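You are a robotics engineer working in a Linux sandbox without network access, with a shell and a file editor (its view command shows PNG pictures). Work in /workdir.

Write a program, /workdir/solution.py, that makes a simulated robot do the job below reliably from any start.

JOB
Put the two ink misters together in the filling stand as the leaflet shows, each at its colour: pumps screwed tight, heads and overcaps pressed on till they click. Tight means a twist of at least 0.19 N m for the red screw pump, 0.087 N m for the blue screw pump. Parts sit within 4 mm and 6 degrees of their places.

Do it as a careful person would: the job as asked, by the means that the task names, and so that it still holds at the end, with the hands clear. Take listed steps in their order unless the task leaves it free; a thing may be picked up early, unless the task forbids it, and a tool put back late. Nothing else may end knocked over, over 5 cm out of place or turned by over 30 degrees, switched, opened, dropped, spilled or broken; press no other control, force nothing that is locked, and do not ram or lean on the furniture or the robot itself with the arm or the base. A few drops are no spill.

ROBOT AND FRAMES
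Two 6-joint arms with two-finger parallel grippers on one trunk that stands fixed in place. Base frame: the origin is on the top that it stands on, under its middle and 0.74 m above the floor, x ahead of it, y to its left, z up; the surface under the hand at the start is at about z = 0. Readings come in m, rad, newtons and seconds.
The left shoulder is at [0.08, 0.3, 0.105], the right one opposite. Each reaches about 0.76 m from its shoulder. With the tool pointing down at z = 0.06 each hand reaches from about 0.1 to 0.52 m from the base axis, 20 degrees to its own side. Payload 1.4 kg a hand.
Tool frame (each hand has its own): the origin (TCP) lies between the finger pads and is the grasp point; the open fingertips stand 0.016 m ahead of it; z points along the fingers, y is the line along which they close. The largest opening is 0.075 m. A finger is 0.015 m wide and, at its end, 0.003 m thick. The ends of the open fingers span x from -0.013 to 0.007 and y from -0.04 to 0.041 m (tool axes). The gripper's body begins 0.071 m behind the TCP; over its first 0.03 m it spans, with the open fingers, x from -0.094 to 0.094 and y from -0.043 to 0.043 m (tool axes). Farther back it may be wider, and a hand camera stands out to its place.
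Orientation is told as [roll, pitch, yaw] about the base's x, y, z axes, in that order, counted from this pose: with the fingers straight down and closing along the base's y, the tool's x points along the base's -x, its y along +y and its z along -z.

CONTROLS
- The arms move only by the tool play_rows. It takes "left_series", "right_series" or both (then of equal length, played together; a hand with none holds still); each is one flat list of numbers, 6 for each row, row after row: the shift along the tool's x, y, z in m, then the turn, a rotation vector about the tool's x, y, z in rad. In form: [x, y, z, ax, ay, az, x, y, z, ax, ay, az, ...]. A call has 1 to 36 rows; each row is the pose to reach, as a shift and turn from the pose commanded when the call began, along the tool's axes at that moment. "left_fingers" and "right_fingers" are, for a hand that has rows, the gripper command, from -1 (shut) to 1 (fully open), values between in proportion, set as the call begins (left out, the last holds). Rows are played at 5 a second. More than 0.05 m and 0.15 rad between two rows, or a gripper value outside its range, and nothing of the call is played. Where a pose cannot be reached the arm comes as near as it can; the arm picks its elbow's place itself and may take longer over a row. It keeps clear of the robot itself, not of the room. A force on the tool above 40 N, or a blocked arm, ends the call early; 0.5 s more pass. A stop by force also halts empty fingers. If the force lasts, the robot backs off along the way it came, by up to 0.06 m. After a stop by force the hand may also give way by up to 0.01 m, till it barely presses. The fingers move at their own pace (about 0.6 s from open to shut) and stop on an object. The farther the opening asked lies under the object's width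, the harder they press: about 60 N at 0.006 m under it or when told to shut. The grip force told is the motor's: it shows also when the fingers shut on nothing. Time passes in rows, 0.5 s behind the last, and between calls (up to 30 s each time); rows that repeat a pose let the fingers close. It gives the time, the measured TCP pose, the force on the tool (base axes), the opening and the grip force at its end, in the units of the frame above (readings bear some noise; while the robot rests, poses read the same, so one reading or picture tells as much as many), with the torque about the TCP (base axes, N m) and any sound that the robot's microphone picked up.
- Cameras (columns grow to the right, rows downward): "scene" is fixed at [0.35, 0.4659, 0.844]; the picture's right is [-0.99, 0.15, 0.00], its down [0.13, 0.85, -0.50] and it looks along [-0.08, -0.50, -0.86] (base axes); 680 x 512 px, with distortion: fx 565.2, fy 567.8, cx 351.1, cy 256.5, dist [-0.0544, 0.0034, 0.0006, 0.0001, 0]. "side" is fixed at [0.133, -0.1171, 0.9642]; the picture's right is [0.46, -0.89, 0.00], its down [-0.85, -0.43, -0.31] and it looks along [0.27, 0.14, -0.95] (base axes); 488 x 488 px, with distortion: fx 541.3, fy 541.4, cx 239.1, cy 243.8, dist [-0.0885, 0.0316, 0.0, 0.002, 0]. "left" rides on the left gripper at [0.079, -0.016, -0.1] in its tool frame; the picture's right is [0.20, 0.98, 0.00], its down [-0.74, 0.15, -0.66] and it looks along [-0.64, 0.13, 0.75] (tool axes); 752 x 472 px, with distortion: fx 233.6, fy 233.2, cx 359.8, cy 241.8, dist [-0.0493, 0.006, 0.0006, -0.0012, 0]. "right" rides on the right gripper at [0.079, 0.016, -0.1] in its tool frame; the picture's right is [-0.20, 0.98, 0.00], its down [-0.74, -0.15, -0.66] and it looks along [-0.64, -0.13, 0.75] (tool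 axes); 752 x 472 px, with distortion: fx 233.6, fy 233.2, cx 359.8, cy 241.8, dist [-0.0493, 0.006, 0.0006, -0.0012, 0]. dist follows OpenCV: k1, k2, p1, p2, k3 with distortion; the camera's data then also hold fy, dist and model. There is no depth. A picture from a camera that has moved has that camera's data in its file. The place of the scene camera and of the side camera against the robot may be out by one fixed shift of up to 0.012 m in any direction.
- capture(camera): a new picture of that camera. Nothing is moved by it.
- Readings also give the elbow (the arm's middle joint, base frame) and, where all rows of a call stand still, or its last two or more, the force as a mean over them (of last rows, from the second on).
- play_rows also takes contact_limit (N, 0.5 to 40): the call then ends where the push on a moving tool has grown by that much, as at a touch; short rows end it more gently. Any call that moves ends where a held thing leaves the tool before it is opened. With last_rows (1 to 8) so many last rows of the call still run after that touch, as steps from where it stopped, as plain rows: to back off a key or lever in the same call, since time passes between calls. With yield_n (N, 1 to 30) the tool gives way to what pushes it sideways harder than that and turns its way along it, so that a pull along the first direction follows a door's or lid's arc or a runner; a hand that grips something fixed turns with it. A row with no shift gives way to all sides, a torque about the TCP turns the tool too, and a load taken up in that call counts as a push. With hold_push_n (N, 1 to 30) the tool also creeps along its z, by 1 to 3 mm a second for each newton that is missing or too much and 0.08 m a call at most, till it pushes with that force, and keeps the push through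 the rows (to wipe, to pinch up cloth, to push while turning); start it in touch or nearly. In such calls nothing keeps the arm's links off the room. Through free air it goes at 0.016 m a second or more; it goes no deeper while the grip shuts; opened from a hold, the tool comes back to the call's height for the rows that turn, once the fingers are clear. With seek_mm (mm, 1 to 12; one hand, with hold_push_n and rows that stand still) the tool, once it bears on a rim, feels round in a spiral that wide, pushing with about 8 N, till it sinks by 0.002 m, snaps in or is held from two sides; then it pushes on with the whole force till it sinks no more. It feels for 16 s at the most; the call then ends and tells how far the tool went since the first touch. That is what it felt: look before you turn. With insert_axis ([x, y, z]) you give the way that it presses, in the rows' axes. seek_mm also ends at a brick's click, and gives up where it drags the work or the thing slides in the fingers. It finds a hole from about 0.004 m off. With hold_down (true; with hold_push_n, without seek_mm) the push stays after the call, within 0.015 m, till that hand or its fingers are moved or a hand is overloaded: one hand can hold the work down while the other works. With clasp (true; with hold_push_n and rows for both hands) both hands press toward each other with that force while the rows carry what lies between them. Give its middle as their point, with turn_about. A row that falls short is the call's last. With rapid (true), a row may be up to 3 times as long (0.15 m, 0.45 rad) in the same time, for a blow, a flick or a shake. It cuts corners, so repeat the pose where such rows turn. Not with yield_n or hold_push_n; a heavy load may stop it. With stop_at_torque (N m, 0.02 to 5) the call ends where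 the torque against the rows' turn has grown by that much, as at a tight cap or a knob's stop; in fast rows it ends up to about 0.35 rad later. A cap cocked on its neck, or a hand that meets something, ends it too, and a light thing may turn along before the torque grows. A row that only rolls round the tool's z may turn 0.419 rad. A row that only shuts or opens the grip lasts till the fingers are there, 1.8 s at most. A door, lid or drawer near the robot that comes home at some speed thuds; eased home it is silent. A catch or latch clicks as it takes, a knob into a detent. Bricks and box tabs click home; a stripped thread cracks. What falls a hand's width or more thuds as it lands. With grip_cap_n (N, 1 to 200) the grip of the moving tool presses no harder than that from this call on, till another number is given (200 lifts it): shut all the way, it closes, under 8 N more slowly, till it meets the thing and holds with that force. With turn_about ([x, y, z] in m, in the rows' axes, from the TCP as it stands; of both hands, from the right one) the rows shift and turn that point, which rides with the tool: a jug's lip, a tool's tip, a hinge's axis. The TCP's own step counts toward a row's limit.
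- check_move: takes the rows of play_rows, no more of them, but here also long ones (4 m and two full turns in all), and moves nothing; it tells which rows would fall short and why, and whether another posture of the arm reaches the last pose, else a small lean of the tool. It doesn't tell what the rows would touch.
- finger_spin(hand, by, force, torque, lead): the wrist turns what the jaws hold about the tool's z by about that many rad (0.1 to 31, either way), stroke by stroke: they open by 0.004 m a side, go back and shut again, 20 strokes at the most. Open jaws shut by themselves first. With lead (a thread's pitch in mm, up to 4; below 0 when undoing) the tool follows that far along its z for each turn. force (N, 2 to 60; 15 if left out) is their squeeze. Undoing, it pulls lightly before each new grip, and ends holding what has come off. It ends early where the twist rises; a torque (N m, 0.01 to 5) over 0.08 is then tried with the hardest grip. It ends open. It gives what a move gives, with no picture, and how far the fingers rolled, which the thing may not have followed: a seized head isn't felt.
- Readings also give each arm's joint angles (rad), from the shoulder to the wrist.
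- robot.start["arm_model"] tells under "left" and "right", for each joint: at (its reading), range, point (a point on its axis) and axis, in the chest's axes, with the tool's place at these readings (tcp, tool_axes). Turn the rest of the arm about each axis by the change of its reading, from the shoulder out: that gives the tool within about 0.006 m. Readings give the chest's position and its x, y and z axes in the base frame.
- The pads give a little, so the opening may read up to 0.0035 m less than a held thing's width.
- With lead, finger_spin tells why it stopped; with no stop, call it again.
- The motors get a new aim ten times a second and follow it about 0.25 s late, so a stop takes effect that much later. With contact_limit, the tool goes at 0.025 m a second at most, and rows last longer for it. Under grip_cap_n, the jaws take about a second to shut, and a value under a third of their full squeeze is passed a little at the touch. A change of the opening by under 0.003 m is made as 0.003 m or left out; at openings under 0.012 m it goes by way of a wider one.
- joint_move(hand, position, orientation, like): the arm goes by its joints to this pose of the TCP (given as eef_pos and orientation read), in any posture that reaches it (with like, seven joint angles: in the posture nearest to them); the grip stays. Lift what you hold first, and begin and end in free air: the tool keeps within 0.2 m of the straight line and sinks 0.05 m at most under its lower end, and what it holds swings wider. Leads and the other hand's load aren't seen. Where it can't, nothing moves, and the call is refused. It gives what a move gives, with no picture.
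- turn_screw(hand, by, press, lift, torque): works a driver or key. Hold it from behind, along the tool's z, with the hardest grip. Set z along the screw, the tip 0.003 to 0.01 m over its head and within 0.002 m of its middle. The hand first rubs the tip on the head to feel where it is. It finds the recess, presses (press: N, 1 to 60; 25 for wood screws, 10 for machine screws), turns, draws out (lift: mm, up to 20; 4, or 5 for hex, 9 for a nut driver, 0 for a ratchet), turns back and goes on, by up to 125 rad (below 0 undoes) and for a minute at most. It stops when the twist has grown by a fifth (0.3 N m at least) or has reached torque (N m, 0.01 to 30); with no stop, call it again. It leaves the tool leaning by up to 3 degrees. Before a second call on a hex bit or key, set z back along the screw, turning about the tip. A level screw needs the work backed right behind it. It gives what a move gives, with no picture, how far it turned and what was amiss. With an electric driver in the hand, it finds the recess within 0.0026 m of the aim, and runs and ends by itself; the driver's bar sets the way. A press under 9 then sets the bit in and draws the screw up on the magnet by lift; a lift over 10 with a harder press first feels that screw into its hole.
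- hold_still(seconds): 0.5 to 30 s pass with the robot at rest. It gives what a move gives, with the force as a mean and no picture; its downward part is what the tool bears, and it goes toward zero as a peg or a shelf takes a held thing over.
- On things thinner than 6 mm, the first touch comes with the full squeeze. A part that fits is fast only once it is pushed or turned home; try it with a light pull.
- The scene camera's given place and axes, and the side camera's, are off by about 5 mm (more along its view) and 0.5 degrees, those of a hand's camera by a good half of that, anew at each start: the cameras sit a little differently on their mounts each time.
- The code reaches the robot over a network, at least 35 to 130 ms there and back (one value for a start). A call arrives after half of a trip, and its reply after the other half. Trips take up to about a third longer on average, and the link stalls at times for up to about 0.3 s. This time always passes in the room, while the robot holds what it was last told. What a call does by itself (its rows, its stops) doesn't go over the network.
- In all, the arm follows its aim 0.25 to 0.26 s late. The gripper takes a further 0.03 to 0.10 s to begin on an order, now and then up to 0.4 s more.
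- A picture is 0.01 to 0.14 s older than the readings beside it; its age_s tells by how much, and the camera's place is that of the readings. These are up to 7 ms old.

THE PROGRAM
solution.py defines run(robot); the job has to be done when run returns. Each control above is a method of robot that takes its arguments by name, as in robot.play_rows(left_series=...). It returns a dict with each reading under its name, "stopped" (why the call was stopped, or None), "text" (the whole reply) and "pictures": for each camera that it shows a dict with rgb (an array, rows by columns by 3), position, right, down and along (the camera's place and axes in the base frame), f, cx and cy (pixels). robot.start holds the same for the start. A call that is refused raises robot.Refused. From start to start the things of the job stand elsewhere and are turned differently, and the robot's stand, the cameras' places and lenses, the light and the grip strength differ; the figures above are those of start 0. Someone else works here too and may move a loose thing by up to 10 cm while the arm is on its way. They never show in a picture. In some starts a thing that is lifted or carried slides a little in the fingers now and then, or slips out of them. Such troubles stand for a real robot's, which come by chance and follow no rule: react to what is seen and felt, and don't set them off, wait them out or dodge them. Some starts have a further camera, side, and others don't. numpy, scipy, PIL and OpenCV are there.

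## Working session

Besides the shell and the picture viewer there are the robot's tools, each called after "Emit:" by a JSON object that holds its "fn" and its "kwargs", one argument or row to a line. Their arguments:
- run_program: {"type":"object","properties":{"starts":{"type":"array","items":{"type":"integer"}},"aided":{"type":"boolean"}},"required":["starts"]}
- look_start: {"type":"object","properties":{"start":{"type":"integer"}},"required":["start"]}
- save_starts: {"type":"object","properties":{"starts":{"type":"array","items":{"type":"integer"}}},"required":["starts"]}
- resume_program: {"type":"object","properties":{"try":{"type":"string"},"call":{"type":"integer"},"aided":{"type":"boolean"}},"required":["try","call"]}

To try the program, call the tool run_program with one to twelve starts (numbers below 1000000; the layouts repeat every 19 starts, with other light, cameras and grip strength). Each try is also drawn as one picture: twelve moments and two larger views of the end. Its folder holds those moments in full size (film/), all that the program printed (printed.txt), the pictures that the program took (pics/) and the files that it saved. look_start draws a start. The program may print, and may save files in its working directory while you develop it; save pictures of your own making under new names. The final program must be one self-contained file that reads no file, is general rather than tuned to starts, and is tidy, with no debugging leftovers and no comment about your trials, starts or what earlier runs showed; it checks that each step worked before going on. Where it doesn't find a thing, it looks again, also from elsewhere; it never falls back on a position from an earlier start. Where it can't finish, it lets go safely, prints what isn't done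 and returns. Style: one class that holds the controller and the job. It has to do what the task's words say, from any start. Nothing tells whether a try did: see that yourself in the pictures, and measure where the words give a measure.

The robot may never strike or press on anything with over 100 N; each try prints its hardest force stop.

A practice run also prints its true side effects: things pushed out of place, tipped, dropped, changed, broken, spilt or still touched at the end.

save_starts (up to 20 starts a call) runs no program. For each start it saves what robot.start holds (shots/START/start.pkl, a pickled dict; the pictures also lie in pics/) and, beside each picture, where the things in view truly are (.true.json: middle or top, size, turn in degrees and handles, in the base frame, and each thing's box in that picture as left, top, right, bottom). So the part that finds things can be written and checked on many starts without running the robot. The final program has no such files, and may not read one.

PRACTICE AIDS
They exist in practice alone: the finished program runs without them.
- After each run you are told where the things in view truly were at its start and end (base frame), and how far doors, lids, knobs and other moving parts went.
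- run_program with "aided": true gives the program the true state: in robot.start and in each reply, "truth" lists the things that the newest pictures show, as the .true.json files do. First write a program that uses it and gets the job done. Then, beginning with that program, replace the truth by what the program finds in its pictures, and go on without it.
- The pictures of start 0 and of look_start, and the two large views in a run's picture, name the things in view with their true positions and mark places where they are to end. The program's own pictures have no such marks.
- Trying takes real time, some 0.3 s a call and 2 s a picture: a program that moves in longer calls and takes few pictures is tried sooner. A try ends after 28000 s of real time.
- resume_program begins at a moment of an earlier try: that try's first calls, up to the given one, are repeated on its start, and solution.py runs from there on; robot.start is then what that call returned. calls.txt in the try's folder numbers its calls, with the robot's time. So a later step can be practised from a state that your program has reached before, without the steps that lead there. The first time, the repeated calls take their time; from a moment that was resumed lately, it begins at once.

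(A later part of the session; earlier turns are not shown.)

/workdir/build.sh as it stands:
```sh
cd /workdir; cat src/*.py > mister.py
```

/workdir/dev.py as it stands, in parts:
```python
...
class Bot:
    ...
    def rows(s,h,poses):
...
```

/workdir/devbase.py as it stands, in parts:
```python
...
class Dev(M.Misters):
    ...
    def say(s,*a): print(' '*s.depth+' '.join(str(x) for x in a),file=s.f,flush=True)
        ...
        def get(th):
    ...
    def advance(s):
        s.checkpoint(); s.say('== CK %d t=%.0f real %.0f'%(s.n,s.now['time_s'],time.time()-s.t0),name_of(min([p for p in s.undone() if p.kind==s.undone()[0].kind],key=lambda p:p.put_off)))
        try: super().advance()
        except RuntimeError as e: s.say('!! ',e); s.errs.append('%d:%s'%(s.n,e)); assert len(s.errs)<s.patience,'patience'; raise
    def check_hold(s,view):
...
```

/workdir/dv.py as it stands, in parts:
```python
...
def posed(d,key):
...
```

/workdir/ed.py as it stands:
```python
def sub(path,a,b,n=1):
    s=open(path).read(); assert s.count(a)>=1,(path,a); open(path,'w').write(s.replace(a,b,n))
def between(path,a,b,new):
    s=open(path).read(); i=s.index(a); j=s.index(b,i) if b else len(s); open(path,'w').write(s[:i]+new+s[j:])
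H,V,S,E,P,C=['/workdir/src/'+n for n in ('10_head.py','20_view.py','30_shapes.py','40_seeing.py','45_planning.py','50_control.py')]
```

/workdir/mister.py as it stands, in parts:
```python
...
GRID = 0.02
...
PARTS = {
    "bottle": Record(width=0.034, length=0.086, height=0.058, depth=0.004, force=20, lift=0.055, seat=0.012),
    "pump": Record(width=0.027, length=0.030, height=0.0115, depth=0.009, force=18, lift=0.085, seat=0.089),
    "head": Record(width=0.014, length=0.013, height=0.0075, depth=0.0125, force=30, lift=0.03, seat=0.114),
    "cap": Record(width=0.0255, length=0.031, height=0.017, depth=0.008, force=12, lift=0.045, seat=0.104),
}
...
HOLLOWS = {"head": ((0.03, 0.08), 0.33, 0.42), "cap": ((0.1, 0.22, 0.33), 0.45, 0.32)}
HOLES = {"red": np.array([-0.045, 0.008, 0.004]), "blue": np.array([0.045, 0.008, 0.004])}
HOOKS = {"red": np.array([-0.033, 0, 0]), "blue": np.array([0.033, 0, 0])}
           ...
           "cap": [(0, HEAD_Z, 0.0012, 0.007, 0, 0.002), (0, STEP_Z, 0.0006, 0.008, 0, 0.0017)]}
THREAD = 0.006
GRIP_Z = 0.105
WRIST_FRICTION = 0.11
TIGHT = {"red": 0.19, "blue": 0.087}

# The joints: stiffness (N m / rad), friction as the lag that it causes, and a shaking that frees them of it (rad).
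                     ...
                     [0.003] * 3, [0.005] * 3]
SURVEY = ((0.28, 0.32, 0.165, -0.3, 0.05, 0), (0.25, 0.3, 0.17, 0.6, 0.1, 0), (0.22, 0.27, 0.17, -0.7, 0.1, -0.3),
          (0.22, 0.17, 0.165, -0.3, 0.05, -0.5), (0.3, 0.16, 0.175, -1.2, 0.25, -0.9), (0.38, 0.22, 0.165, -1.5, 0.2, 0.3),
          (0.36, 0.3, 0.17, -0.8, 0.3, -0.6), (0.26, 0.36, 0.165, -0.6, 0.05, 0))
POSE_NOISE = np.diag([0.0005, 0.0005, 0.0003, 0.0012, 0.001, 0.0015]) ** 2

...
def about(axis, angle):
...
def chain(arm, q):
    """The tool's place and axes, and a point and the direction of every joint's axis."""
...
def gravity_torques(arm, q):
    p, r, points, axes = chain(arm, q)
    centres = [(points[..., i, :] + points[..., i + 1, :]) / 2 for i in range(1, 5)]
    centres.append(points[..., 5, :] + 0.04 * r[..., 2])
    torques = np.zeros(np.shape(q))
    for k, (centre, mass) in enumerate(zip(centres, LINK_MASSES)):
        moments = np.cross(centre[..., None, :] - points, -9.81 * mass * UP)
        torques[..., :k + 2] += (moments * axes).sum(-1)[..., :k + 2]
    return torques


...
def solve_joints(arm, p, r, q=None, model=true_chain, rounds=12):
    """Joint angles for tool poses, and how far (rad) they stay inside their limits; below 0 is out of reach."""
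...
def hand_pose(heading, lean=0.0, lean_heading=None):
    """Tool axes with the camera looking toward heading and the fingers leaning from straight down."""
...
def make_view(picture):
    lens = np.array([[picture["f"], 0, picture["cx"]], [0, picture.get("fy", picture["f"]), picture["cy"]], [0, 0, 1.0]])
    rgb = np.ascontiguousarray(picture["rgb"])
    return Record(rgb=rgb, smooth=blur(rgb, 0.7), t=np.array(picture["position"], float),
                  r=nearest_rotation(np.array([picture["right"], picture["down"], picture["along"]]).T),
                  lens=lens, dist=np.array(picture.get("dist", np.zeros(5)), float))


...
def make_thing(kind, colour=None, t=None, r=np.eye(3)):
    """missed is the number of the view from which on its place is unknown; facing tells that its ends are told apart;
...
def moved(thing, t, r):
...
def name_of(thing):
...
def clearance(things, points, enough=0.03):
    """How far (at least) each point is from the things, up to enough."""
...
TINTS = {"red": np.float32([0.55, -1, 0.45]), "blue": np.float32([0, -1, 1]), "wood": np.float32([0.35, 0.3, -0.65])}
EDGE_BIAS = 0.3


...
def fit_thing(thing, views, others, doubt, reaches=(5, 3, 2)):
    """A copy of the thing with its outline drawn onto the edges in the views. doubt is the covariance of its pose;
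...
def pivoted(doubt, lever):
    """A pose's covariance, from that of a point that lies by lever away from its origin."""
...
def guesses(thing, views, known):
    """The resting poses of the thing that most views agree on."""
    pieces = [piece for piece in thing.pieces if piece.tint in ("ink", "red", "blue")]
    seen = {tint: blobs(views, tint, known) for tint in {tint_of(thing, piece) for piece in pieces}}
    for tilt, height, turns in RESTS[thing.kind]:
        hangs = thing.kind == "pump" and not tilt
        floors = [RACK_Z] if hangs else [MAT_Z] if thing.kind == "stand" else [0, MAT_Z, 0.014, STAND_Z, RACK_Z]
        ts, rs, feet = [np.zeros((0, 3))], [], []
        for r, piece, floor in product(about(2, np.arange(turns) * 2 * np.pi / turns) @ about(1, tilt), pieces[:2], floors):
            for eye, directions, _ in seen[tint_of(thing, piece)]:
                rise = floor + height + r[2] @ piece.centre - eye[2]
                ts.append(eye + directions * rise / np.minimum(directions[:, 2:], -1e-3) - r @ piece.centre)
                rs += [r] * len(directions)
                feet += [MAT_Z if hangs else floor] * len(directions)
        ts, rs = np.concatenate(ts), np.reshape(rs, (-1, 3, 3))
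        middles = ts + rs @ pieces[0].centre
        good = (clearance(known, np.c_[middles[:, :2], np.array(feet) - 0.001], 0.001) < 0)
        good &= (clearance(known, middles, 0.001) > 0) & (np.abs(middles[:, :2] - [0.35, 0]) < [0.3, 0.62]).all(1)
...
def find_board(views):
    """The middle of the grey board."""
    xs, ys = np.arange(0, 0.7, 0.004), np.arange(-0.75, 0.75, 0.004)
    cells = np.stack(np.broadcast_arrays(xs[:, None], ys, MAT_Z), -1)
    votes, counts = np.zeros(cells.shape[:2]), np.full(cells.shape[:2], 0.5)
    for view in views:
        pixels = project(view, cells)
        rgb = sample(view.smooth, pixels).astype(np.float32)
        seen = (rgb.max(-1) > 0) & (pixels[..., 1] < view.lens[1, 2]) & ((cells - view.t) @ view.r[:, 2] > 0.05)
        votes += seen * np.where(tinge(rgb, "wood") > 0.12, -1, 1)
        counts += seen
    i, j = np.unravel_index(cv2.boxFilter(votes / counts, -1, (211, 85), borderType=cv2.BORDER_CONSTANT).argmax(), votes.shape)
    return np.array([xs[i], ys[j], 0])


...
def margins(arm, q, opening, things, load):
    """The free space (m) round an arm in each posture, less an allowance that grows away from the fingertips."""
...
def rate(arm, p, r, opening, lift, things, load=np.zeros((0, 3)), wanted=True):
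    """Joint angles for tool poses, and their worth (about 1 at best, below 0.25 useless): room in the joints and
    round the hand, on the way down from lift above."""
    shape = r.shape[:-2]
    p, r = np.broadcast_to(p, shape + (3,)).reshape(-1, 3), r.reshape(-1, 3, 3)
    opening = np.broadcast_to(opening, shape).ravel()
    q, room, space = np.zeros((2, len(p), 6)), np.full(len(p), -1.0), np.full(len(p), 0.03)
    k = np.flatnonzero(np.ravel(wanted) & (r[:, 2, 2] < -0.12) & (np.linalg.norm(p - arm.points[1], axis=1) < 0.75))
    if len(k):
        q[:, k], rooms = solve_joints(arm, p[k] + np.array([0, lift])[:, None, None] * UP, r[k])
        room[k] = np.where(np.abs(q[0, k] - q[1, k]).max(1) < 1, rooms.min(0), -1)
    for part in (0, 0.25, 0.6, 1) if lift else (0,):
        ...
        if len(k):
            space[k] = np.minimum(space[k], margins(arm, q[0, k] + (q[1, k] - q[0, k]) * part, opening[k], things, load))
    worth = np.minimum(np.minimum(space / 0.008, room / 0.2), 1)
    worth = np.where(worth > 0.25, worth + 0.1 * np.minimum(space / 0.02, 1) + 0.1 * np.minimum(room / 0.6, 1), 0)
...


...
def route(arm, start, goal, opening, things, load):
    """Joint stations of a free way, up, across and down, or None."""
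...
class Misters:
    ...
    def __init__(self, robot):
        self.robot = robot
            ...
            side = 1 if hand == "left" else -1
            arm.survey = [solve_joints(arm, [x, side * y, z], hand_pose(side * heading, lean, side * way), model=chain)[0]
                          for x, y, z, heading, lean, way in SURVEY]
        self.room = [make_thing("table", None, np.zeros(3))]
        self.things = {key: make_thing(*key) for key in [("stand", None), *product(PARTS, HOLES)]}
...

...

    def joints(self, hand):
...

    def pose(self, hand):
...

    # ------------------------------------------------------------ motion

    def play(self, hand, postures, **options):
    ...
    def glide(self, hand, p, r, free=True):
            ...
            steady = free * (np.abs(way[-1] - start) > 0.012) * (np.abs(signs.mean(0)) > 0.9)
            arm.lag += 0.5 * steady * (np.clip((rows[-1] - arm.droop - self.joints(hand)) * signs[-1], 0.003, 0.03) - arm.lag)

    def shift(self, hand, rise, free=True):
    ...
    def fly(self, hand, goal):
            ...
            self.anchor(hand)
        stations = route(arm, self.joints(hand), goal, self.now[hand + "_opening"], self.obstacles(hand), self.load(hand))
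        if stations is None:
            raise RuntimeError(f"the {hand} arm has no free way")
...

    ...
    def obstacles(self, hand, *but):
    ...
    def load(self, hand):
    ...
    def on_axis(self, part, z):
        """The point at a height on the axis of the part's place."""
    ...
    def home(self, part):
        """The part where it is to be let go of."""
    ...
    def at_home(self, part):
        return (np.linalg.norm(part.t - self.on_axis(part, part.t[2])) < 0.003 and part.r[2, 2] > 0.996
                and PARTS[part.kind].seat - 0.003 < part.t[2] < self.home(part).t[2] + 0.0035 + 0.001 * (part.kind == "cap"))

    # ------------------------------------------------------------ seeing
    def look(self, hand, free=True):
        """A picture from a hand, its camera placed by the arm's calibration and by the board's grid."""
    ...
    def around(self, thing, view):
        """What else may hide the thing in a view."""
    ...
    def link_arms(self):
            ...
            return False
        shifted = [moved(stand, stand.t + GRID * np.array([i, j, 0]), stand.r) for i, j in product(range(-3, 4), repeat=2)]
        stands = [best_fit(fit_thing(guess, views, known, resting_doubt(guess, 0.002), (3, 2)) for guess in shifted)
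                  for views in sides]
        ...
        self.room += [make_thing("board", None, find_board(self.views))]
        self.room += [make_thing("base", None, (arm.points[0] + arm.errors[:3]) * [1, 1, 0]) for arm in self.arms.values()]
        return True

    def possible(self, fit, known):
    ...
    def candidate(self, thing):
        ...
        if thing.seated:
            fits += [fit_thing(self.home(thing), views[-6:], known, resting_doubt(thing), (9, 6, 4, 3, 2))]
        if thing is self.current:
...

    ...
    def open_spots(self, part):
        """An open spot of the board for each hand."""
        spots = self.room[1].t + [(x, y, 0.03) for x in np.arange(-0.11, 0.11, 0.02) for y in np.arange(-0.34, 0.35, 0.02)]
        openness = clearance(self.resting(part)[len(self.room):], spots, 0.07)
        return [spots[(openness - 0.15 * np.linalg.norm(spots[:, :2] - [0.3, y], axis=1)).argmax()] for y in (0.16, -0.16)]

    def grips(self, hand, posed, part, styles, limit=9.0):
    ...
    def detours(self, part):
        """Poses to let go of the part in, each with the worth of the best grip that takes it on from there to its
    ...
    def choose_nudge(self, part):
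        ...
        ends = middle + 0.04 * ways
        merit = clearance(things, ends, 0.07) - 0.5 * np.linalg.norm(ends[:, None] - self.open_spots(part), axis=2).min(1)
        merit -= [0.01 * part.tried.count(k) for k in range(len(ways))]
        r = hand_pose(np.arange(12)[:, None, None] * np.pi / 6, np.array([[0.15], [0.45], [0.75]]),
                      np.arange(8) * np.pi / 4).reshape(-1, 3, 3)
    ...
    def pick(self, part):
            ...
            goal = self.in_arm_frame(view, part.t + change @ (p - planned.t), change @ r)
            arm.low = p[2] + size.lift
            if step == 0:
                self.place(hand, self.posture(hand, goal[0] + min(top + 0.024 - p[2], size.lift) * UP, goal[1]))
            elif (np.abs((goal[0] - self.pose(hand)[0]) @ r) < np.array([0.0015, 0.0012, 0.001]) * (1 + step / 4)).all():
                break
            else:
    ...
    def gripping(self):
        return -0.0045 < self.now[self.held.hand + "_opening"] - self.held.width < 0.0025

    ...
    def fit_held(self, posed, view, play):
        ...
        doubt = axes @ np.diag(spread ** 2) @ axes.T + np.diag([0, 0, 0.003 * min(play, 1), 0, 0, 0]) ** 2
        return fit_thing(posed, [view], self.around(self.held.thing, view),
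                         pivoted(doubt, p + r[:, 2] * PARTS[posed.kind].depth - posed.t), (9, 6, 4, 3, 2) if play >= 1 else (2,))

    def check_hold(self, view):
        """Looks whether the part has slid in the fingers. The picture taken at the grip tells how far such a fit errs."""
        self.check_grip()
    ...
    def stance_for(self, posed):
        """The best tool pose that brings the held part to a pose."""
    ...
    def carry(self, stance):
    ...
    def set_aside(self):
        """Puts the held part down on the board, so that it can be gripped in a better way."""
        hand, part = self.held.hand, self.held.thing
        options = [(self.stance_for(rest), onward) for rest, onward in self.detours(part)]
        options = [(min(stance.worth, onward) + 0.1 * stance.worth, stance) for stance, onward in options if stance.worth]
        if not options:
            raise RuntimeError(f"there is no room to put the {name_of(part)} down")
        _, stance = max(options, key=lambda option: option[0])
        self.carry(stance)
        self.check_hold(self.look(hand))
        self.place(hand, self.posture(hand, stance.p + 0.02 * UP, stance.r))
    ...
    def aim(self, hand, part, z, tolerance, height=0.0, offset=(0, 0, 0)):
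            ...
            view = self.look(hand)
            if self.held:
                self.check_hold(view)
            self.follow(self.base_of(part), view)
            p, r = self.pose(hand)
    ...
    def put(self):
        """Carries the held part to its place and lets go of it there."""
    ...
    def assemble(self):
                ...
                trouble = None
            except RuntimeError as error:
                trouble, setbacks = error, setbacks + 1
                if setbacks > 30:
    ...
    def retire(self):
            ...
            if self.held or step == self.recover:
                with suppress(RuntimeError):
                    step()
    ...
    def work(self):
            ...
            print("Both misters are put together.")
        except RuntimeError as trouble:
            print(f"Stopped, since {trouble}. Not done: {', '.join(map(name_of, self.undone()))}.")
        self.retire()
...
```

```bash
cd /workdir && cp -r src /tmp/src_before_tidy && cat > /tmp/x.py <<'E'
from ed import *
between(H,'SURVEY = (','POSE_NOISE','''# The left hand's poses for views of the board: x, y, z, heading, lean and the lean's heading. It parks in the last.
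SURVEY = ((0.28, 0.32, 0.165, -0.3, 0.05, 0), (0.25, 0.3, 0.17, 0.6, 0.1, 0), (0.22, 0.27, 0.17, -0.7, 0.1, -0.3),
          (0.22, 0.17, 0.165, -0.3, 0.05, -0.5), (0.3, 0.16, 0.175, -1.2, 0.25, -0.9),
          (0.38, 0.22, 0.165, -1.5, 0.2, 0.3), (0.36, 0.3, 0.17, -0.8, 0.3, -0.6), (0.26, 0.36, 0.165, -0.6, 0.05, 0))
# The covariance of what the calibration doesn't explain of a camera's pose.
''')
sub(H,'''    p, r, points, axes = chain(arm, q)
    centres''','''    _, r, points, axes = chain(arm, q)
    centres''')
sub(H,'''THREAD = 0.006
GRIP_Z = 0.105
WRIST_FRICTION = 0.11
TIGHT = {"red": 0.19, "blue": 0.087}
''','''# Screwing: how high a pump stands on its thread at first, where the fingertips hold it, and the twists (N m).
THREAD, GRIP_Z = 0.006, 0.105
TIGHT, WRIST_FRICTION = {"red": 0.19, "blue": 0.087}, 0.11
''')
sub(H,'''HOLES = {''','''# Where each colour belongs in the stand and hangs in the rack, and the heights of their tops and of a mister's rims.
HOLES = {''')
sub(V,'''    lens = np.array([[picture["f"], 0, picture["cx"]], [0, picture.get("fy", picture["f"]), picture["cy"]], [0, 0, 1.0]])
''','''    fx, fy = picture["f"], picture.get("fy", picture["f"])
    lens = np.array([[fx, 0, picture["cx"]], [0, fy, picture["cy"]], [0, 0, 1.0]])
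''')
sub(E,'''        for r, piece, floor in product(about(2, np.arange(turns) * 2 * np.pi / turns) @ about(1, tilt), pieces[:2], floors):
''','''        spins = about(2, np.arange(turns) * 2 * np.pi / turns)
        for r, piece, floor in product(spins @ about(1, tilt), pieces[:2], floors):
''')
sub(E,'''    i, j = np.unravel_index(cv2.boxFilter(votes / counts, -1, (211, 85), borderType=cv2.BORDER_CONSTANT).argmax(), votes.shape)
''','''    cover = cv2.boxFilter(votes / counts, -1, (211, 85), borderType=cv2.BORDER_CONSTANT)
    i, j = np.unravel_index(cover.argmax(), cover.shape)
''')
sub(P,'''            space[k] = np.minimum(space[k], margins(arm, q[0, k] + (q[1, k] - q[0, k]) * part, opening[k], things, load))
''','''            between = q[0, k] + (q[1, k] - q[0, k]) * part
            space[k] = np.minimum(space[k], margins(arm, between, opening[k], things, load))
''')
sub(C,'''            arm.survey = [solve_joints(arm, [x, side * y, z], hand_pose(side * heading, lean, side * way), model=chain)[0]
                          for x, y, z, heading, lean, way in SURVEY]
''','''            poses = [([x, side * y, z], hand_pose(side * heading, lean, side * way))
                     for x, y, z, heading, lean, way in SURVEY]
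            arm.survey = [solve_joints(arm, p, r, model=chain)[0] for p, r in poses]
''')
sub(C,'''            arm.lag += 0.5 * steady * (np.clip((rows[-1] - arm.droop - self.joints(hand)) * signs[-1], 0.003, 0.03) - arm.lag)
''','''            lag = np.clip((rows[-1] - arm.droop - self.joints(hand)) * signs[-1], 0.003, 0.03)
            arm.lag += 0.5 * steady * (lag - arm.lag)
''')
sub(C,'''        stations = route(arm, self.joints(hand), goal, self.now[hand + "_opening"], self.obstacles(hand), self.load(hand))
''','''        stations = route(arm, self.joints(hand), goal, self.opening(hand), self.obstacles(hand), self.load(hand))
''')
sub(C,'''self.now[hand + "_opening"]''','self.opening(hand)',99)
sub(C,'''self.now[self.held.hand + "_opening"]''','self.opening(self.held.hand)',99)
sub(C,'''    # ------------------------------------------------------------ motion
''','''    def opening(self, hand):
        return self.now[hand + "_opening"]

    # ------------------------------------------------------------ motion
''')
sub(C,'''        return (np.linalg.norm(part.t - self.on_axis(part, part.t[2])) < 0.003 and part.r[2, 2] > 0.996
                and PARTS[part.kind].seat - 0.003 < part.t[2] < self.home(part).t[2] + 0.0035 + 0.001 * (part.kind == "cap"))
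''','''        highest = self.home(part).t[2] + (0.0045 if part.kind == "cap" else 0.0035)
        return (np.linalg.norm(part.t - self.on_axis(part, part.t[2])) < 0.003 and part.r[2, 2] > 0.996
                and PARTS[part.kind].seat - 0.003 < part.t[2] < highest)
''')
sub(C,'''        shifted = [moved(stand, stand.t + GRID * np.array([i, j, 0]), stand.r) for i, j in product(range(-3, 4), repeat=2)]
''','''        shifted = [moved(stand, stand.t + GRID * np.r_[cells, 0], stand.r) for cells in product(range(-3, 4), repeat=2)]
''')
sub(C,'''        self.room += [make_thing("base", None, (arm.points[0] + arm.errors[:3]) * [1, 1, 0]) for arm in self.arms.values()]
''','''        self.room += [make_thing("base", None, (arm.points[0] + arm.errors[:3]) * [1, 1, 0])
                      for arm in self.arms.values()]
''')
sub(C,'''        spots = self.room[1].t + [(x, y, 0.03) for x in np.arange(-0.11, 0.11, 0.02) for y in np.arange(-0.34, 0.35, 0.02)]
''','''        spots = self.room[1].t + list(product(np.arange(-0.11, 0.11, 0.02), np.arange(-0.34, 0.35, 0.02), [0.03]))
''')
sub(C,'''        return [spots[(openness - 0.15 * np.linalg.norm(spots[:, :2] - [0.3, y], axis=1)).argmax()] for y in (0.16, -0.16)]
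''','''        return [spots[(openness - 0.15 * np.linalg.norm(spots[:, :2] - handy, axis=1)).argmax()]
                for handy in ((0.3, 0.16), (0.3, -0.16))]
''')
sub(C,'''        merit = clearance(things, ends, 0.07) - 0.5 * np.linalg.norm(ends[:, None] - self.open_spots(part), axis=2).min(1)
        merit -= [0.01 * part.tried.count(k) for k in range(len(ways))]
''','''        merit = clearance(things, ends, 0.07) - [0.01 * part.tried.count(k) for k in range(len(ways))]
        merit -= 0.5 * np.linalg.norm(ends[:, None] - self.open_spots(part), axis=2).min(1)
''')
sub(C,'''            arm.low = p[2] + size.lift
''','''            arm.low, miss = p[2] + size.lift, np.abs((goal[0] - self.pose(hand)[0]) @ r)
''')
sub(C,'''            elif (np.abs((goal[0] - self.pose(hand)[0]) @ r) < np.array([0.0015, 0.0012, 0.001]) * (1 + step / 4)).all():
''','''            elif (miss < np.array([0.0015, 0.0012, 0.001]) * (1 + step / 4)).all():
''')
sub(C,'''        return fit_thing(posed, [view], self.around(self.held.thing, view),
                         pivoted(doubt, p + r[:, 2] * PARTS[posed.kind].depth - posed.t), (9, 6, 4, 3, 2) if play >= 1 else (2,))
''','''        doubt = pivoted(doubt, p + r[:, 2] * PARTS[posed.kind].depth - posed.t)
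        return fit_thing(posed, [view], self.around(self.held.thing, view), doubt, WIDE if play >= 1 else (2,))
''')
sub(C,'(9, 6, 4, 3, 2)','WIDE',99)
sub(E,'''EDGE_BIAS = 0.3
''','''# In pixels: how far inside its true outline a tint seems to end, and the reaches of a wide search for edges.
EDGE_BIAS, WIDE = 0.3, (9, 6, 4, 3, 2)
''')
sub(C,'''        """Looks whether the part has slid in the fingers. The picture taken at the grip tells how far such a fit errs."""''',
'''        """Looks whether the part has slid in the fingers. The view taken at the grip tells how such a fit errs."""''')
sub(C,'''        options = [(min(stance.worth, onward) + 0.1 * stance.worth, stance) for stance, onward in options if stance.worth]
        if not options:
            raise RuntimeError(f"there is no room to put the {name_of(part)} down")
        _, stance = max(options, key=lambda option: option[0])
''','''        stance, _ = max(options, key=lambda option: (option[0].worth > 0, min(option[0].worth, option[1])
                                                     + 0.1 * option[0].worth))
        if not stance.worth:
            raise RuntimeError(f"there is no room to put the {name_of(part)} down")
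''')
between(C,'''        options = [(self.stance_for(rest), onward) for rest, onward in self.detours(part)]''','''        self.carry(stance)
        self.check_hold(self.look(hand))''','''        stances = [(self.stance_for(rest), onward) for rest, onward in self.detours(part)]
        options = [(min(stance.worth, onward) + 0.1 * stance.worth, stance)
                   for stance, onward in stances if stance.worth]
        if not options:
            raise RuntimeError(f"there is no room to put the {name_of(part)} down")
        _, stance = max(options, key=lambda option: option[0])
''')
sub(C,'''        if self.held:
            self.put() if self.held.thing is part else self.set_aside()
''','''        if self.held and self.held.thing is part:
            self.put()
        elif self.held:
            self.set_aside()
''')
sub(C,'''            except RuntimeError as error:
                trouble, setbacks''','''            except (RuntimeError, ValueError) as error:
                trouble, setbacks''')
sub(C,'''        except RuntimeError as trouble:
            print(f"Stopped''','''        except Exception as trouble:
            print(f"Stopped''')
sub(C,'with suppress(RuntimeError):','with suppress(RuntimeError, ValueError):',9)
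D='/workdir/devbase.py'
sub(D,'''        except RuntimeError as e: s.say('!! ',e);''','''        except (TypeError,ValueError,KeyError,IndexError,AttributeError,NameError) as e: s.say(traceback.format_exc()); s.errs.append('%d:CRASH %r'%(s.n,e)); raise
        except RuntimeError as e: s.say('!! ',e);''')
E
sh py /tmp/x.py && sh build.sh && awk 'length>120 {print FILENAME": "FNR": "length": "$0}' src/*.py; python3 -c "import mister" && diff -r /tmp/src_before_tidy src | grep -c '^>' ; grep -n "def opening" -A2 mister.py; grep -n "between" mister.py
```

```text
62
934:    def opening(self, hand):
935-        return self.now[hand + "_opening"]
936-
805:            between = q[0, k] + (q[1, k] - q[0, k]) * part
806:            space[k] = np.minimum(space[k], margins(arm, between, opening[k], things, load))
940:        """Plays joint commands as rows, with further rows between those that lie too far apart."""
1425:        """The held part as a view shows it, given some play to slide down and to turn between the pads."""
```

Emit:
{"fn": "run_program", "kwargs": {
  "starts": [29,30,31],
  "aided": true
}}

```text
start 29: the program ran to its end; ended at 647 s after 245 calls; force stops 0; side effects: none; picture: runs/052_start29/film.png
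truly, at the start (base frame, m): filling stand middle [0.284, 0.056, 0.023], turned 180.0 degrees; red spray bottle middle [0.463, 0.097, 0.051], turned -146.0 degrees; blue spray bottle middle [0.353, 0.249, 0.051], turned -33.0 degrees; red screw pump middle [0.425, -0.173, 0.066], turned -90.0 degrees; red spray head middle [0.337, -0.016, 0.015], turned -5.0 degrees; red overcap middle [0.381, 0.304, 0.021], turned -34.0 degrees; blue screw pump middle [0.425, -0.107, 0.066], turned -90.0 degrees; blue spray head middle [0.284, 0.234, 0.015], turned -177.0 degrees; blue overcap middle [0.406, 0.041, 0.021], turned 153.0 degrees; pump rack middle [0.425, -0.14, 0.045], turned -90.0 degrees; mister project board middle [0.355, 0.1, 0.004], turned -90.0 degrees; mister leaflet middle [0.625, 0.1, 0.133], turned -90.0 degrees; folded teal t-shirt middle [0.326, -0.704, 0.01], turned -91.0 degrees; folded teal t-shirt middle [0.321, -0.709, 0.03], turned -89.0 degrees
truly, at the end (base frame, m): filling stand middle [0.284, 0.056, 0.023], turned 180.0 degrees; red spray bottle middle [0.328, 0.049, 0.055], turned -157.0 degrees; blue spray bottle middle [0.391, 0.16, 0.025], turned -103.0 degrees; red screw pump middle [0.425, -0.173, 0.066], turned -90.0 degrees; red spray head middle [0.337, -0.016, 0.015], turned -5.0 degrees; red overcap middle [0.381, 0.304, 0.021], turned -34.0 degrees; blue screw pump middle [0.425, -0.107, 0.066], turned -90.0 degrees; blue spray head middle [0.284, 0.234, 0.015], turned -177.0 degrees; blue overcap middle [0.406, 0.041, 0.021], turned 153.0 degrees; pump rack middle [0.425, -0.14, 0.045], turned -90.0 degrees; mister project board middle [0.355, 0.1, 0.004], turned -90.0 degrees; folded teal t-shirt middle [0.321, -0.709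, 0.03], turned -89.0 degrees; folded teal t-shirt middle [0.326, -0.704, 0.01], turned -91.0 degrees
Stopped, since patience. Not done: blue bottle, red pump, blue pump, red head, blue head, red cap, blue cap.
calls 245 t 647 DROP blue bottle carry; 83:dropped; 98:the blue bottle isn't seen where it was; 117:the blue bottle isn't seen where it was; 137:the blue bottle isn't seen where it was; 155:the blue bottle isn't seen where it was; 170:the blue bottle isn't seen where it was; 187:the blue bottle isn't seen where it was; 205:the blue bottle isn't seen where it was; 224:the blue bottle isn't seen where it was; 241:t

start 30: the program ran to its end; ended at 1794 s after 859 calls; force stops 0; side effects: none; picture: runs/052_start30/film.png
truly, at the start (base frame, m): filling stand middle [0.267, -0.051, 0.023], turned -91.0 degrees; red spray bottle middle [0.418, -0.02, 0.051], turned -4.0 degrees; blue spray bottle middle [0.395, 0.1, 0.051], turned -74.0 degrees; red screw pump middle [0.363, -0.325, 0.066], turned -91.0 degrees; red spray head middle [0.263, -0.236, 0.015], turned 25.0 degrees; red overcap middle [0.312, 0.134, 0.021], turned -29.0 degrees; blue screw pump middle [0.364, -0.259, 0.066], turned -91.0 degrees; blue spray head middle [0.317, -0.022, 0.015], turned -88.0 degrees; blue overcap middle [0.357, -0.097, 0.021], turned -59.0 degrees; pump rack middle [0.364, -0.292, 0.045], turned -91.0 degrees; mister project board middle [0.297, -0.051, 0.004], turned -91.0 degrees; mister leaflet middle [0.581, -0.05, 0.133], turned -89.0 degrees
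truly, at the end (base frame, m): filling stand middle [0.267, -0.051, 0.023], turned -91.0 degrees; red spray bottle middle [0.277, -0.005, 0.055], turned -178.0 degrees; blue spray bottle middle [0.203, -0.211, 0.051], turned 160.0 degrees; red screw pump middle [0.277, -0.005, 0.072], turned 149.0 degrees; red spray head middle [0.263, -0.236, 0.015], turned 25.0 degrees; red overcap middle [0.311, 0.132, 0.02], turned -118.0 degrees; blue screw pump middle [0.203, -0.211, 0.074], turned -116.0 degrees; blue overcap middle [0.36, -0.095, 0.02], turned 32.0 degrees; pump rack middle [0.338, -0.426, 0.045], turned -90.0 degrees; mister project board middle [0.297, -0.051, 0.004], turned -91.0 degrees; mister leaflet middle [0.581, -0.05, 0.133], turned -89.0 degrees
Stopped, since patience. Not done: blue pump, red head, blue head, red cap, blue cap.
calls 859 t 1794 DROP red bottle lift; 89:dropped; 319:the blue bottle isn't seen where it was; 386:the blue bottle isn't found; 452:the blue bottle isn't found; 518:the blue bottle isn't found; 584:the blue bottle isn't found; 650:the blue bottle isn't found; 716:the blue bottle isn't found; 782:the blue bottle isn't found; 848:the blue bottle isn't found

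start 31: the program ran to its end; ended at 1474 s after 598 calls; force stops 0; side effects: none; picture: runs/052_start31/film.png
truly, at the start (base frame, m): filling stand middle [0.294, 0.094, 0.023], turned -20.0 degrees; red spray bottle middle [0.439, 0.13, 0.051], turned -59.0 degrees; blue spray bottle middle [0.415, 0.356, 0.051], turned 101.0 degrees; red screw pump middle [0.425, -0.123, 0.066], turned -90.0 degrees; red spray head middle [0.346, -0.001, 0.015], turned -10.0 degrees; red overcap middle [0.348, 0.306, 0.021], turned -67.0 degrees; blue screw pump middle [0.425, -0.057, 0.066], turned -90.0 degrees; blue spray head middle [0.345, 0.201, 0.015], turned -63.0 degrees; blue overcap middle [0.432, 0.016, 0.021], turned 178.0 degrees; mister project board middle [0.355, 0.15, 0.004], turned -90.0 degrees; pump rack middle [0.425, -0.09, 0.045], turned -90.0 degrees; mister leaflet middle [0.625, 0.15, 0.133], turned -90.0 degrees; folded teal t-shirt middle [0.326, -0.654, 0.01], turned -91.0 degrees; folded teal t-shirt middle [0.321, -0.659, 0.03], turned -89.0 degrees
truly, at the end (base frame, m): filling stand middle [0.294, 0.094, 0.023], turned -20.0 degrees; red spray bottle middle [0.254, 0.118, 0.055], turned 101.0 degrees; blue spray bottle middle [0.34, 0.087, 0.055], turned 50.0 degrees; red screw pump middle [0.254, 0.118, 0.072], turned 141.0 degrees; red spray head middle [0.346, -0.001, 0.015], turned -10.0 degrees; red overcap middle [0.348, 0.306, 0.021], turned -67.0 degrees; blue screw pump middle [0.34, 0.085, 0.081], turned 46.0 degrees; blue spray head middle [0.345, 0.201, 0.015], turned -63.0 degrees; blue overcap middle [0.432, 0.016, 0.021], turned 178.0 degrees; mister project board middle [0.355, 0.15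, 0.004], turned -90.0 degrees; folded teal t-shirt middle [0.321, -0.659, 0.03], turned -89.0 degrees; pump rack middle [0.426, -0.09, 0.045], turned -90.0 degrees; folded teal t-shirt middle [0.326, -0.654, 0.01], turned -91.0 degrees; mister leaflet middle [0.625, 0.15, 0.133], turned -90.0 degrees
Stopped, since patience. Not done: blue pump, red head, blue head, red cap, blue cap.
calls 598 t 1474 DROP red bottle carry; 56:dropped; DROP blue pump lift; 247:dropped; 281:the blue bottle isn't seen where it was; 318:the blue bottle isn't seen where it was; 340:the blue bottle isn't seen where it was; 399:the blue bottle isn't seen where it was; 436:the blue bottle isn't seen where it was; 460:the left arm was stopped: stopped in row 12 (left hand): the held thing left the tool; the commanded p
```

```bash
cd /workdir && cat lg.sh; sh lg.sh 052_start30 230 330 | cut -c1-230 | head -150
```

```text
# lg.sh run from to : condensed log between checkpoints
awk -v a=$2 -v b=${3:-99999} '/== CK/{f=($3>=a && $3<b)} f' /workdir/runs/$1*/log.txt | grep -v "follow d.*stand\|^ *look #[0-9]* call [0-9]* [a-z]* *$\|^ *place\|^ *aim\|^ *enter" | cut -c1-170
== CK 277 t=663 real 719 blue pump
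pick blue_pump
 grip 278 right 0.043 p [287.1   1.5 158.2] l15 F [-2.1 -1.8 -0.8] Mz 0.0 op 43.2 g0
 fly 279 right . p [ 377.8 -244.1  186.2] l19 F [2.1 0.  1.2] Mz 0.06 op 43.2 g0
 follow d [ 0.1 -0.2  0. ] sup 0.88 blue pump [ 380.2 -247.1   82. ] t0.0 TRUE [ 377.1 -247.9   82.5] t0 y-91
 glide 281 err [-1.8  1.6  1.3] p [ 375.5 -246.5  137.3] l20 F [1.3 0.1 1.1] Mz 0.03 op 43.2 g0
 follow d [0.1 0.1 0. ] sup 0.87 blue pump [ 380.3 -247.    82. ] t0.0 TRUE [ 377.1 -247.9   82.5] t0 y-91
 glide 284 err [-0.8  0.3  0.1] p [ 376.6 -247.6  102.6] l20 F [-0.9 -0.1  1.6] Mz -0.02 op 43.2 g0
 follow d [-0.2 -0.1 -0. ] sup 0.82 blue pump [ 380.1 -247.1   82. ] t0.0 TRUE [ 377.1 -247.9   82.5] t0 y-91
 grip 286 right 0 18 p [ 377.6 -247.8  102.3] l20 F [ 0.1 -0.9  2.5] Mz 0.03 op 25.8 g15
 glide 288 err [-0.8  0.6 -2.2] p [ 376.8 -247.2  184.8] l20 F [-2.7  0.3 -2.5] Mz 0.0 op 25.8 g14
== CK 288 t=688 real 746 blue pump
put
 fly 289 right . p [287.5 -83.7 192.9] l19 F [ 0.3  0.1 -1.1] Mz 0.03 op 25.4 g13
   hold sup 0.79 /61 blue pump [289.  -82.2 173.9] t0.9 TRUE [289.3 -82.1 173.5] t1 y-67
   follow d [-0.4 -0.7  0. ] sup 0.82 blue bottle [286.7 -83.9  12. ] t0.0 TRUE [287.1 -83.9  12. ] t0 y-153
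   glide 291 err [ 1.6 -0.3  0.8] p [285.1 -86.9 186.7] l21 F [2.1 0.6 2.2] Mz 0.04 op 25.4 g13
   hold sup 0.82 /58 blue pump [285.8 -84.9 167.1] t1.4 TRUE [286.3 -84.1 166.5] t1 y-67
   follow d [-0.1 -0.   0. ] sup 0.85 blue bottle [286.6 -83.9  12. ] t0.0 TRUE [287.1 -83.9  12. ] t0 y-153
  swing 295 right [26.1 -0.5 78.3] 0.01515 p [286.9 -84.1 170.3] l18 F [-1.  -1.  -0.4] Mz -0.02 op 25.4 g13
   hold sup 0.82 /59 blue pump [287.8 -82.5 151.1] t1.9 TRUE [288.4 -83.4 150.5] t2 y-67
   follow d [-0.1  0.1  0. ] sup 0.83 blue bottle [286.5 -83.8  12. ] t0.0 TRUE [287.1 -83.9  12. ] t0 y-153
   glide 298 err [-0.7  0.3  0.7] p [284.1 -85.7 123.7] l21 F [0.7 2.2 1.2] Mz -0.01 op 25.4 g13
   hold sup 0.77 /50 blue pump [286.8 -84.  104.1] t1.2 TRUE [287.3 -83.1 103.5] t1 y-67
   follow d [ 0.  -0.2  0. ] sup 0.87 blue bottle [286.6 -84.   12. ] t0.0 TRUE [287.1 -83.9  12. ] t0 y-153
  swing 302 right [ 4.3 -0.7 19.1] 0.01109 p [285.9 -85.5 116.8] l20 F [-1.  -0.2  3. ] Mz 0.02 op 25.4 g13
  push 303 right . 7 p [285.8 -86.  116.5] l20 F [-1.   0.3 10.9] Mz -0.01 op 25.4 g13
  push 304 right . 0 p [285.6 -85.5 117.2] l20 F [-0.3 -0.7  0.1] Mz 0.03 op 25.4 g13
  swing 306 right [ 4.3 -0.7 19.1] -0.008 p [284.9 -86.8 125.1] l21 F [1.  1.2 0.2] Mz -0.01 op 25.4 g13
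   hold sup 0.68 /49 blue pump [287.1 -85.  105.5] t1.4 TRUE [287.3 -84.1 103.5] t1 y-67
   follow d [5.8 3.4 0. ] sup 0.50 0.62 blue bottle [292.3 -80.6  12. ] t0.1 TRUE [287.8 -83.5  20. ] t1 y-153
   glide 308 err [-2.4 -2.3 -3.2] p [287.2 -85.  120.4] l20 F [-1.8 -1.7 -1.3] Mz -0.07 op 25.4 g13
   hold sup 0.71 /48 blue pump [290.  -83.5 102.3] t0.7 TRUE [290.3 -83.1 100.5] t1 y-67
   follow d [ 0.2 -0.2  0. ] sup 0.66 blue bottle [292.5 -80.8  12. ] t0.1 TRUE [289.8 -82.5  18. ] t1 y-153
   hold sup 0.67 /41 blue pump [291.2 -81.8 103.5] t1.2 TRUE [290.4 -82.4 101.5] t2 y-67
   follow d [0. 0. 0.] sup 0.51 0.52 blue bottle [292.5 -80.8  12. ] t0.1 TRUE [291.5 -82.2  19. ] t2 y-153
   hold sup 0.71 /48 blue pump [292.2 -81.3 103.5] t1.2 TRUE [291.5 -82.7 102.5] t3 y-67
   follow d [0. 0. 0.] sup 0.48 0.50 blue bottle [292.5 -80.8  12. ] t0.1 TRUE [292.2 -81.8  19.1] t3 y-153
!!  the blue bottle isn't seen where it was
recover
 glide 320 err [3.2 4.1 2.4] p [293.5 -78.5 202.3] l23 F [-0.8 -0.7 -1.6] Mz 0.0 op 25.4 g13
== CK 320 t=786 real 884 blue pump
look_at [292.6 -80.8  75.7]
 fly 321 right . p [ 301.7 -129.1  199.6] l34 F [ 1.4 -0.4  1.2] Mz -0.03 op 25.4 g13
look_at [292.6 -80.8  75.7]
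 fly 323 right . p [242.  -71.6 199.6] l34 F [1.2 0.9 1.2] Mz 0.01 op 25.4 g13
look_at [292.6 -80.8  75.7]
 fly 325 right . p [ 268.8 -122.4  201.5] l35 F [0.7 1.3 0.7] Mz -0.01 op 25.4 g14
sweep
 fly 327 right . p [ 313.  -321.2  164.4] l6 F [-1.2  0.7 -1.3] Mz -0.02 op 25.4 g13
 look #100 call 328 right  ['blue bottle']
 fly 329 right . p [ 269.5 -308.6  170.1] l9 F [ 1.  -0.4  1.3] Mz 0.02 op 25.4 g12
 fly 331 right . p [ 265.2 -263.6  173.5] l10 F [ 1.2 -0.3  1. ] Mz -0.01 op 25.4 g13
 fly 333 right . p [ 244.2 -172.1  162.4] l5 F [-1.8 -1.1 -1.6] Mz 0.06 op 25.4 g12
 fly 335 right . p [ 334.7 -145.8  180.6] l15 F [-2.6 -0.8 -1.2] Mz -0.04 op 25.4 g13
 look #104 call 336 right  ['blue cap']
 fly 337 right . p [ 419.1 -189.5  169.4] l12 F [1.3 1.3 0.2] Mz 0.0 op 25.4 g13
 fly 339 right . p [ 402.3 -296.   176.6] l18 F [ 2.  -0.4 -0.1] Mz 0.05 op 25.4 g12
 fly 341 right . p [ 301.5 -361.2  171.1] l6 F [0.7 0.5 2. ] Mz 0.03 op 25.4 g13
look_at [292.6 -80.8  75.7]
 fly 343 right . p [ 247.3 -101.2  201.2] l35 F [0.9 0.4 0.3] Mz 0.06 op 25.4 g13
look_at [292.6 -80.8  75.7]
 fly 345 right . p [ 270.  -122.7  201.8] l35 F [ 0.4  0.8 -0.3] Mz -0.05 op 25.4 g13
look_at [292.6 -80.8  75.7]
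 fly 347 right . p [239.8 -76.1 195.9] l34 F [-0.4 -0.8 -2.1] Mz 0.01 op 25.4 g13
sweep
 fly 349 right . p [ 298.1 -297.3  170.9] l6 F [-1.2 -0.2 -0.3] Mz -0.05 op 25.4 g13
 look #111 call 350 right  ['blue bottle']
 fly 351 right . p [ 279.1 -281.8  172.4] l8 F [1.6 0.4 1.5] Mz 0.04 op 25.4 g14
 fly 353 right . p [ 240.2 -245.   170.9] l9 F [1.1 0.9 0.2] Mz -0.03 op 25.4 g13
 fly 355 right . p [ 230.8 -146.5  163.6] l5 F [-1.7 -1.3 -0.9] Mz -0.01 op 25.4 g13
 fly 357 right . p [ 303.  -140.5  173.9] l16 F [-1.7 -0.2 -1. ] Mz -0.03 op 25.4 g13
 fly 359 right . p [ 387.7 -191.   168.7] l13 F [-0.9  0.4  0.2] Mz -0.04 op 25.4 g13
 fly 361 right . p [ 374.5 -279.9  169.9] l18 F [1.6 0.5 1.2] Mz 0.02 op 25.4 g13
 fly 363 right . p [ 282.4 -338.3  169.1] l7 F [1.3 1.1 0.5] Mz 0.02 op 25.4 g13
look_at [292.6 -80.8  75.7]
 fly 365 right . p [237.5 -79.6 196. ] l33 F [ 0.5 -2.5 -1.3] Mz 0.01 op 25.4 g13
look_at [292.6 -80.8  75.7]
 fly 367 right . p [ 248.4 -102.3  201.7] l35 F [0.2 1.4 1.3] Mz 0.0 op 25.4 g13
look_at [292.6 -80.8  75.7]
 fly 369 right . p [ 258.2 -113.5  201.7] l35 F [0.2 1.3 1.9] Mz -0.05 op 25.4 g13
sweep
 fly 371 right . p [ 305.2 -314.2  162.5] l6 F [-1.1  0.  -1.3] Mz -0.05 op 25.4 g13
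 look #122 call 372 right  ['blue bottle']
 fly 373 right . p [ 271.  -300.4  170.4] l9 F [1.1 1.  0.6] Mz 0.0 op 25.4 g13
 fly 375 right . p [ 255.4 -260.5  172.9] l9 F [0.7 0.7 0.1] Mz -0.03 op 25.4 g13
 fly 377 right . p [ 239.1 -165.5  163.6] l5 F [-0.6 -1.6 -1.6] Mz 0.0 op 25.4 g13
 fly 379 right . p [ 323.1 -147.3  178.4] l15 F [-1.9 -0.2 -0.7] Mz -0.02 op 25.4 g13
 fly 381 right . p [ 410.8 -195.3  168.5] l12 F [1.5 1.5 1.5] Mz -0.03 op 25.4 g14
 fly 383 right . p [ 389.1 -293.8  187.3] l20 F [-0.3  0.7  6.5] Mz -0.03 op 25.4 g13
 fly 385 right . p [ 290.6 -352.7  170.6] l6 F [-0.3  1.   0.4] Mz 0.02 op 25.4 g13
!!  the blue bottle isn't found
recover
```

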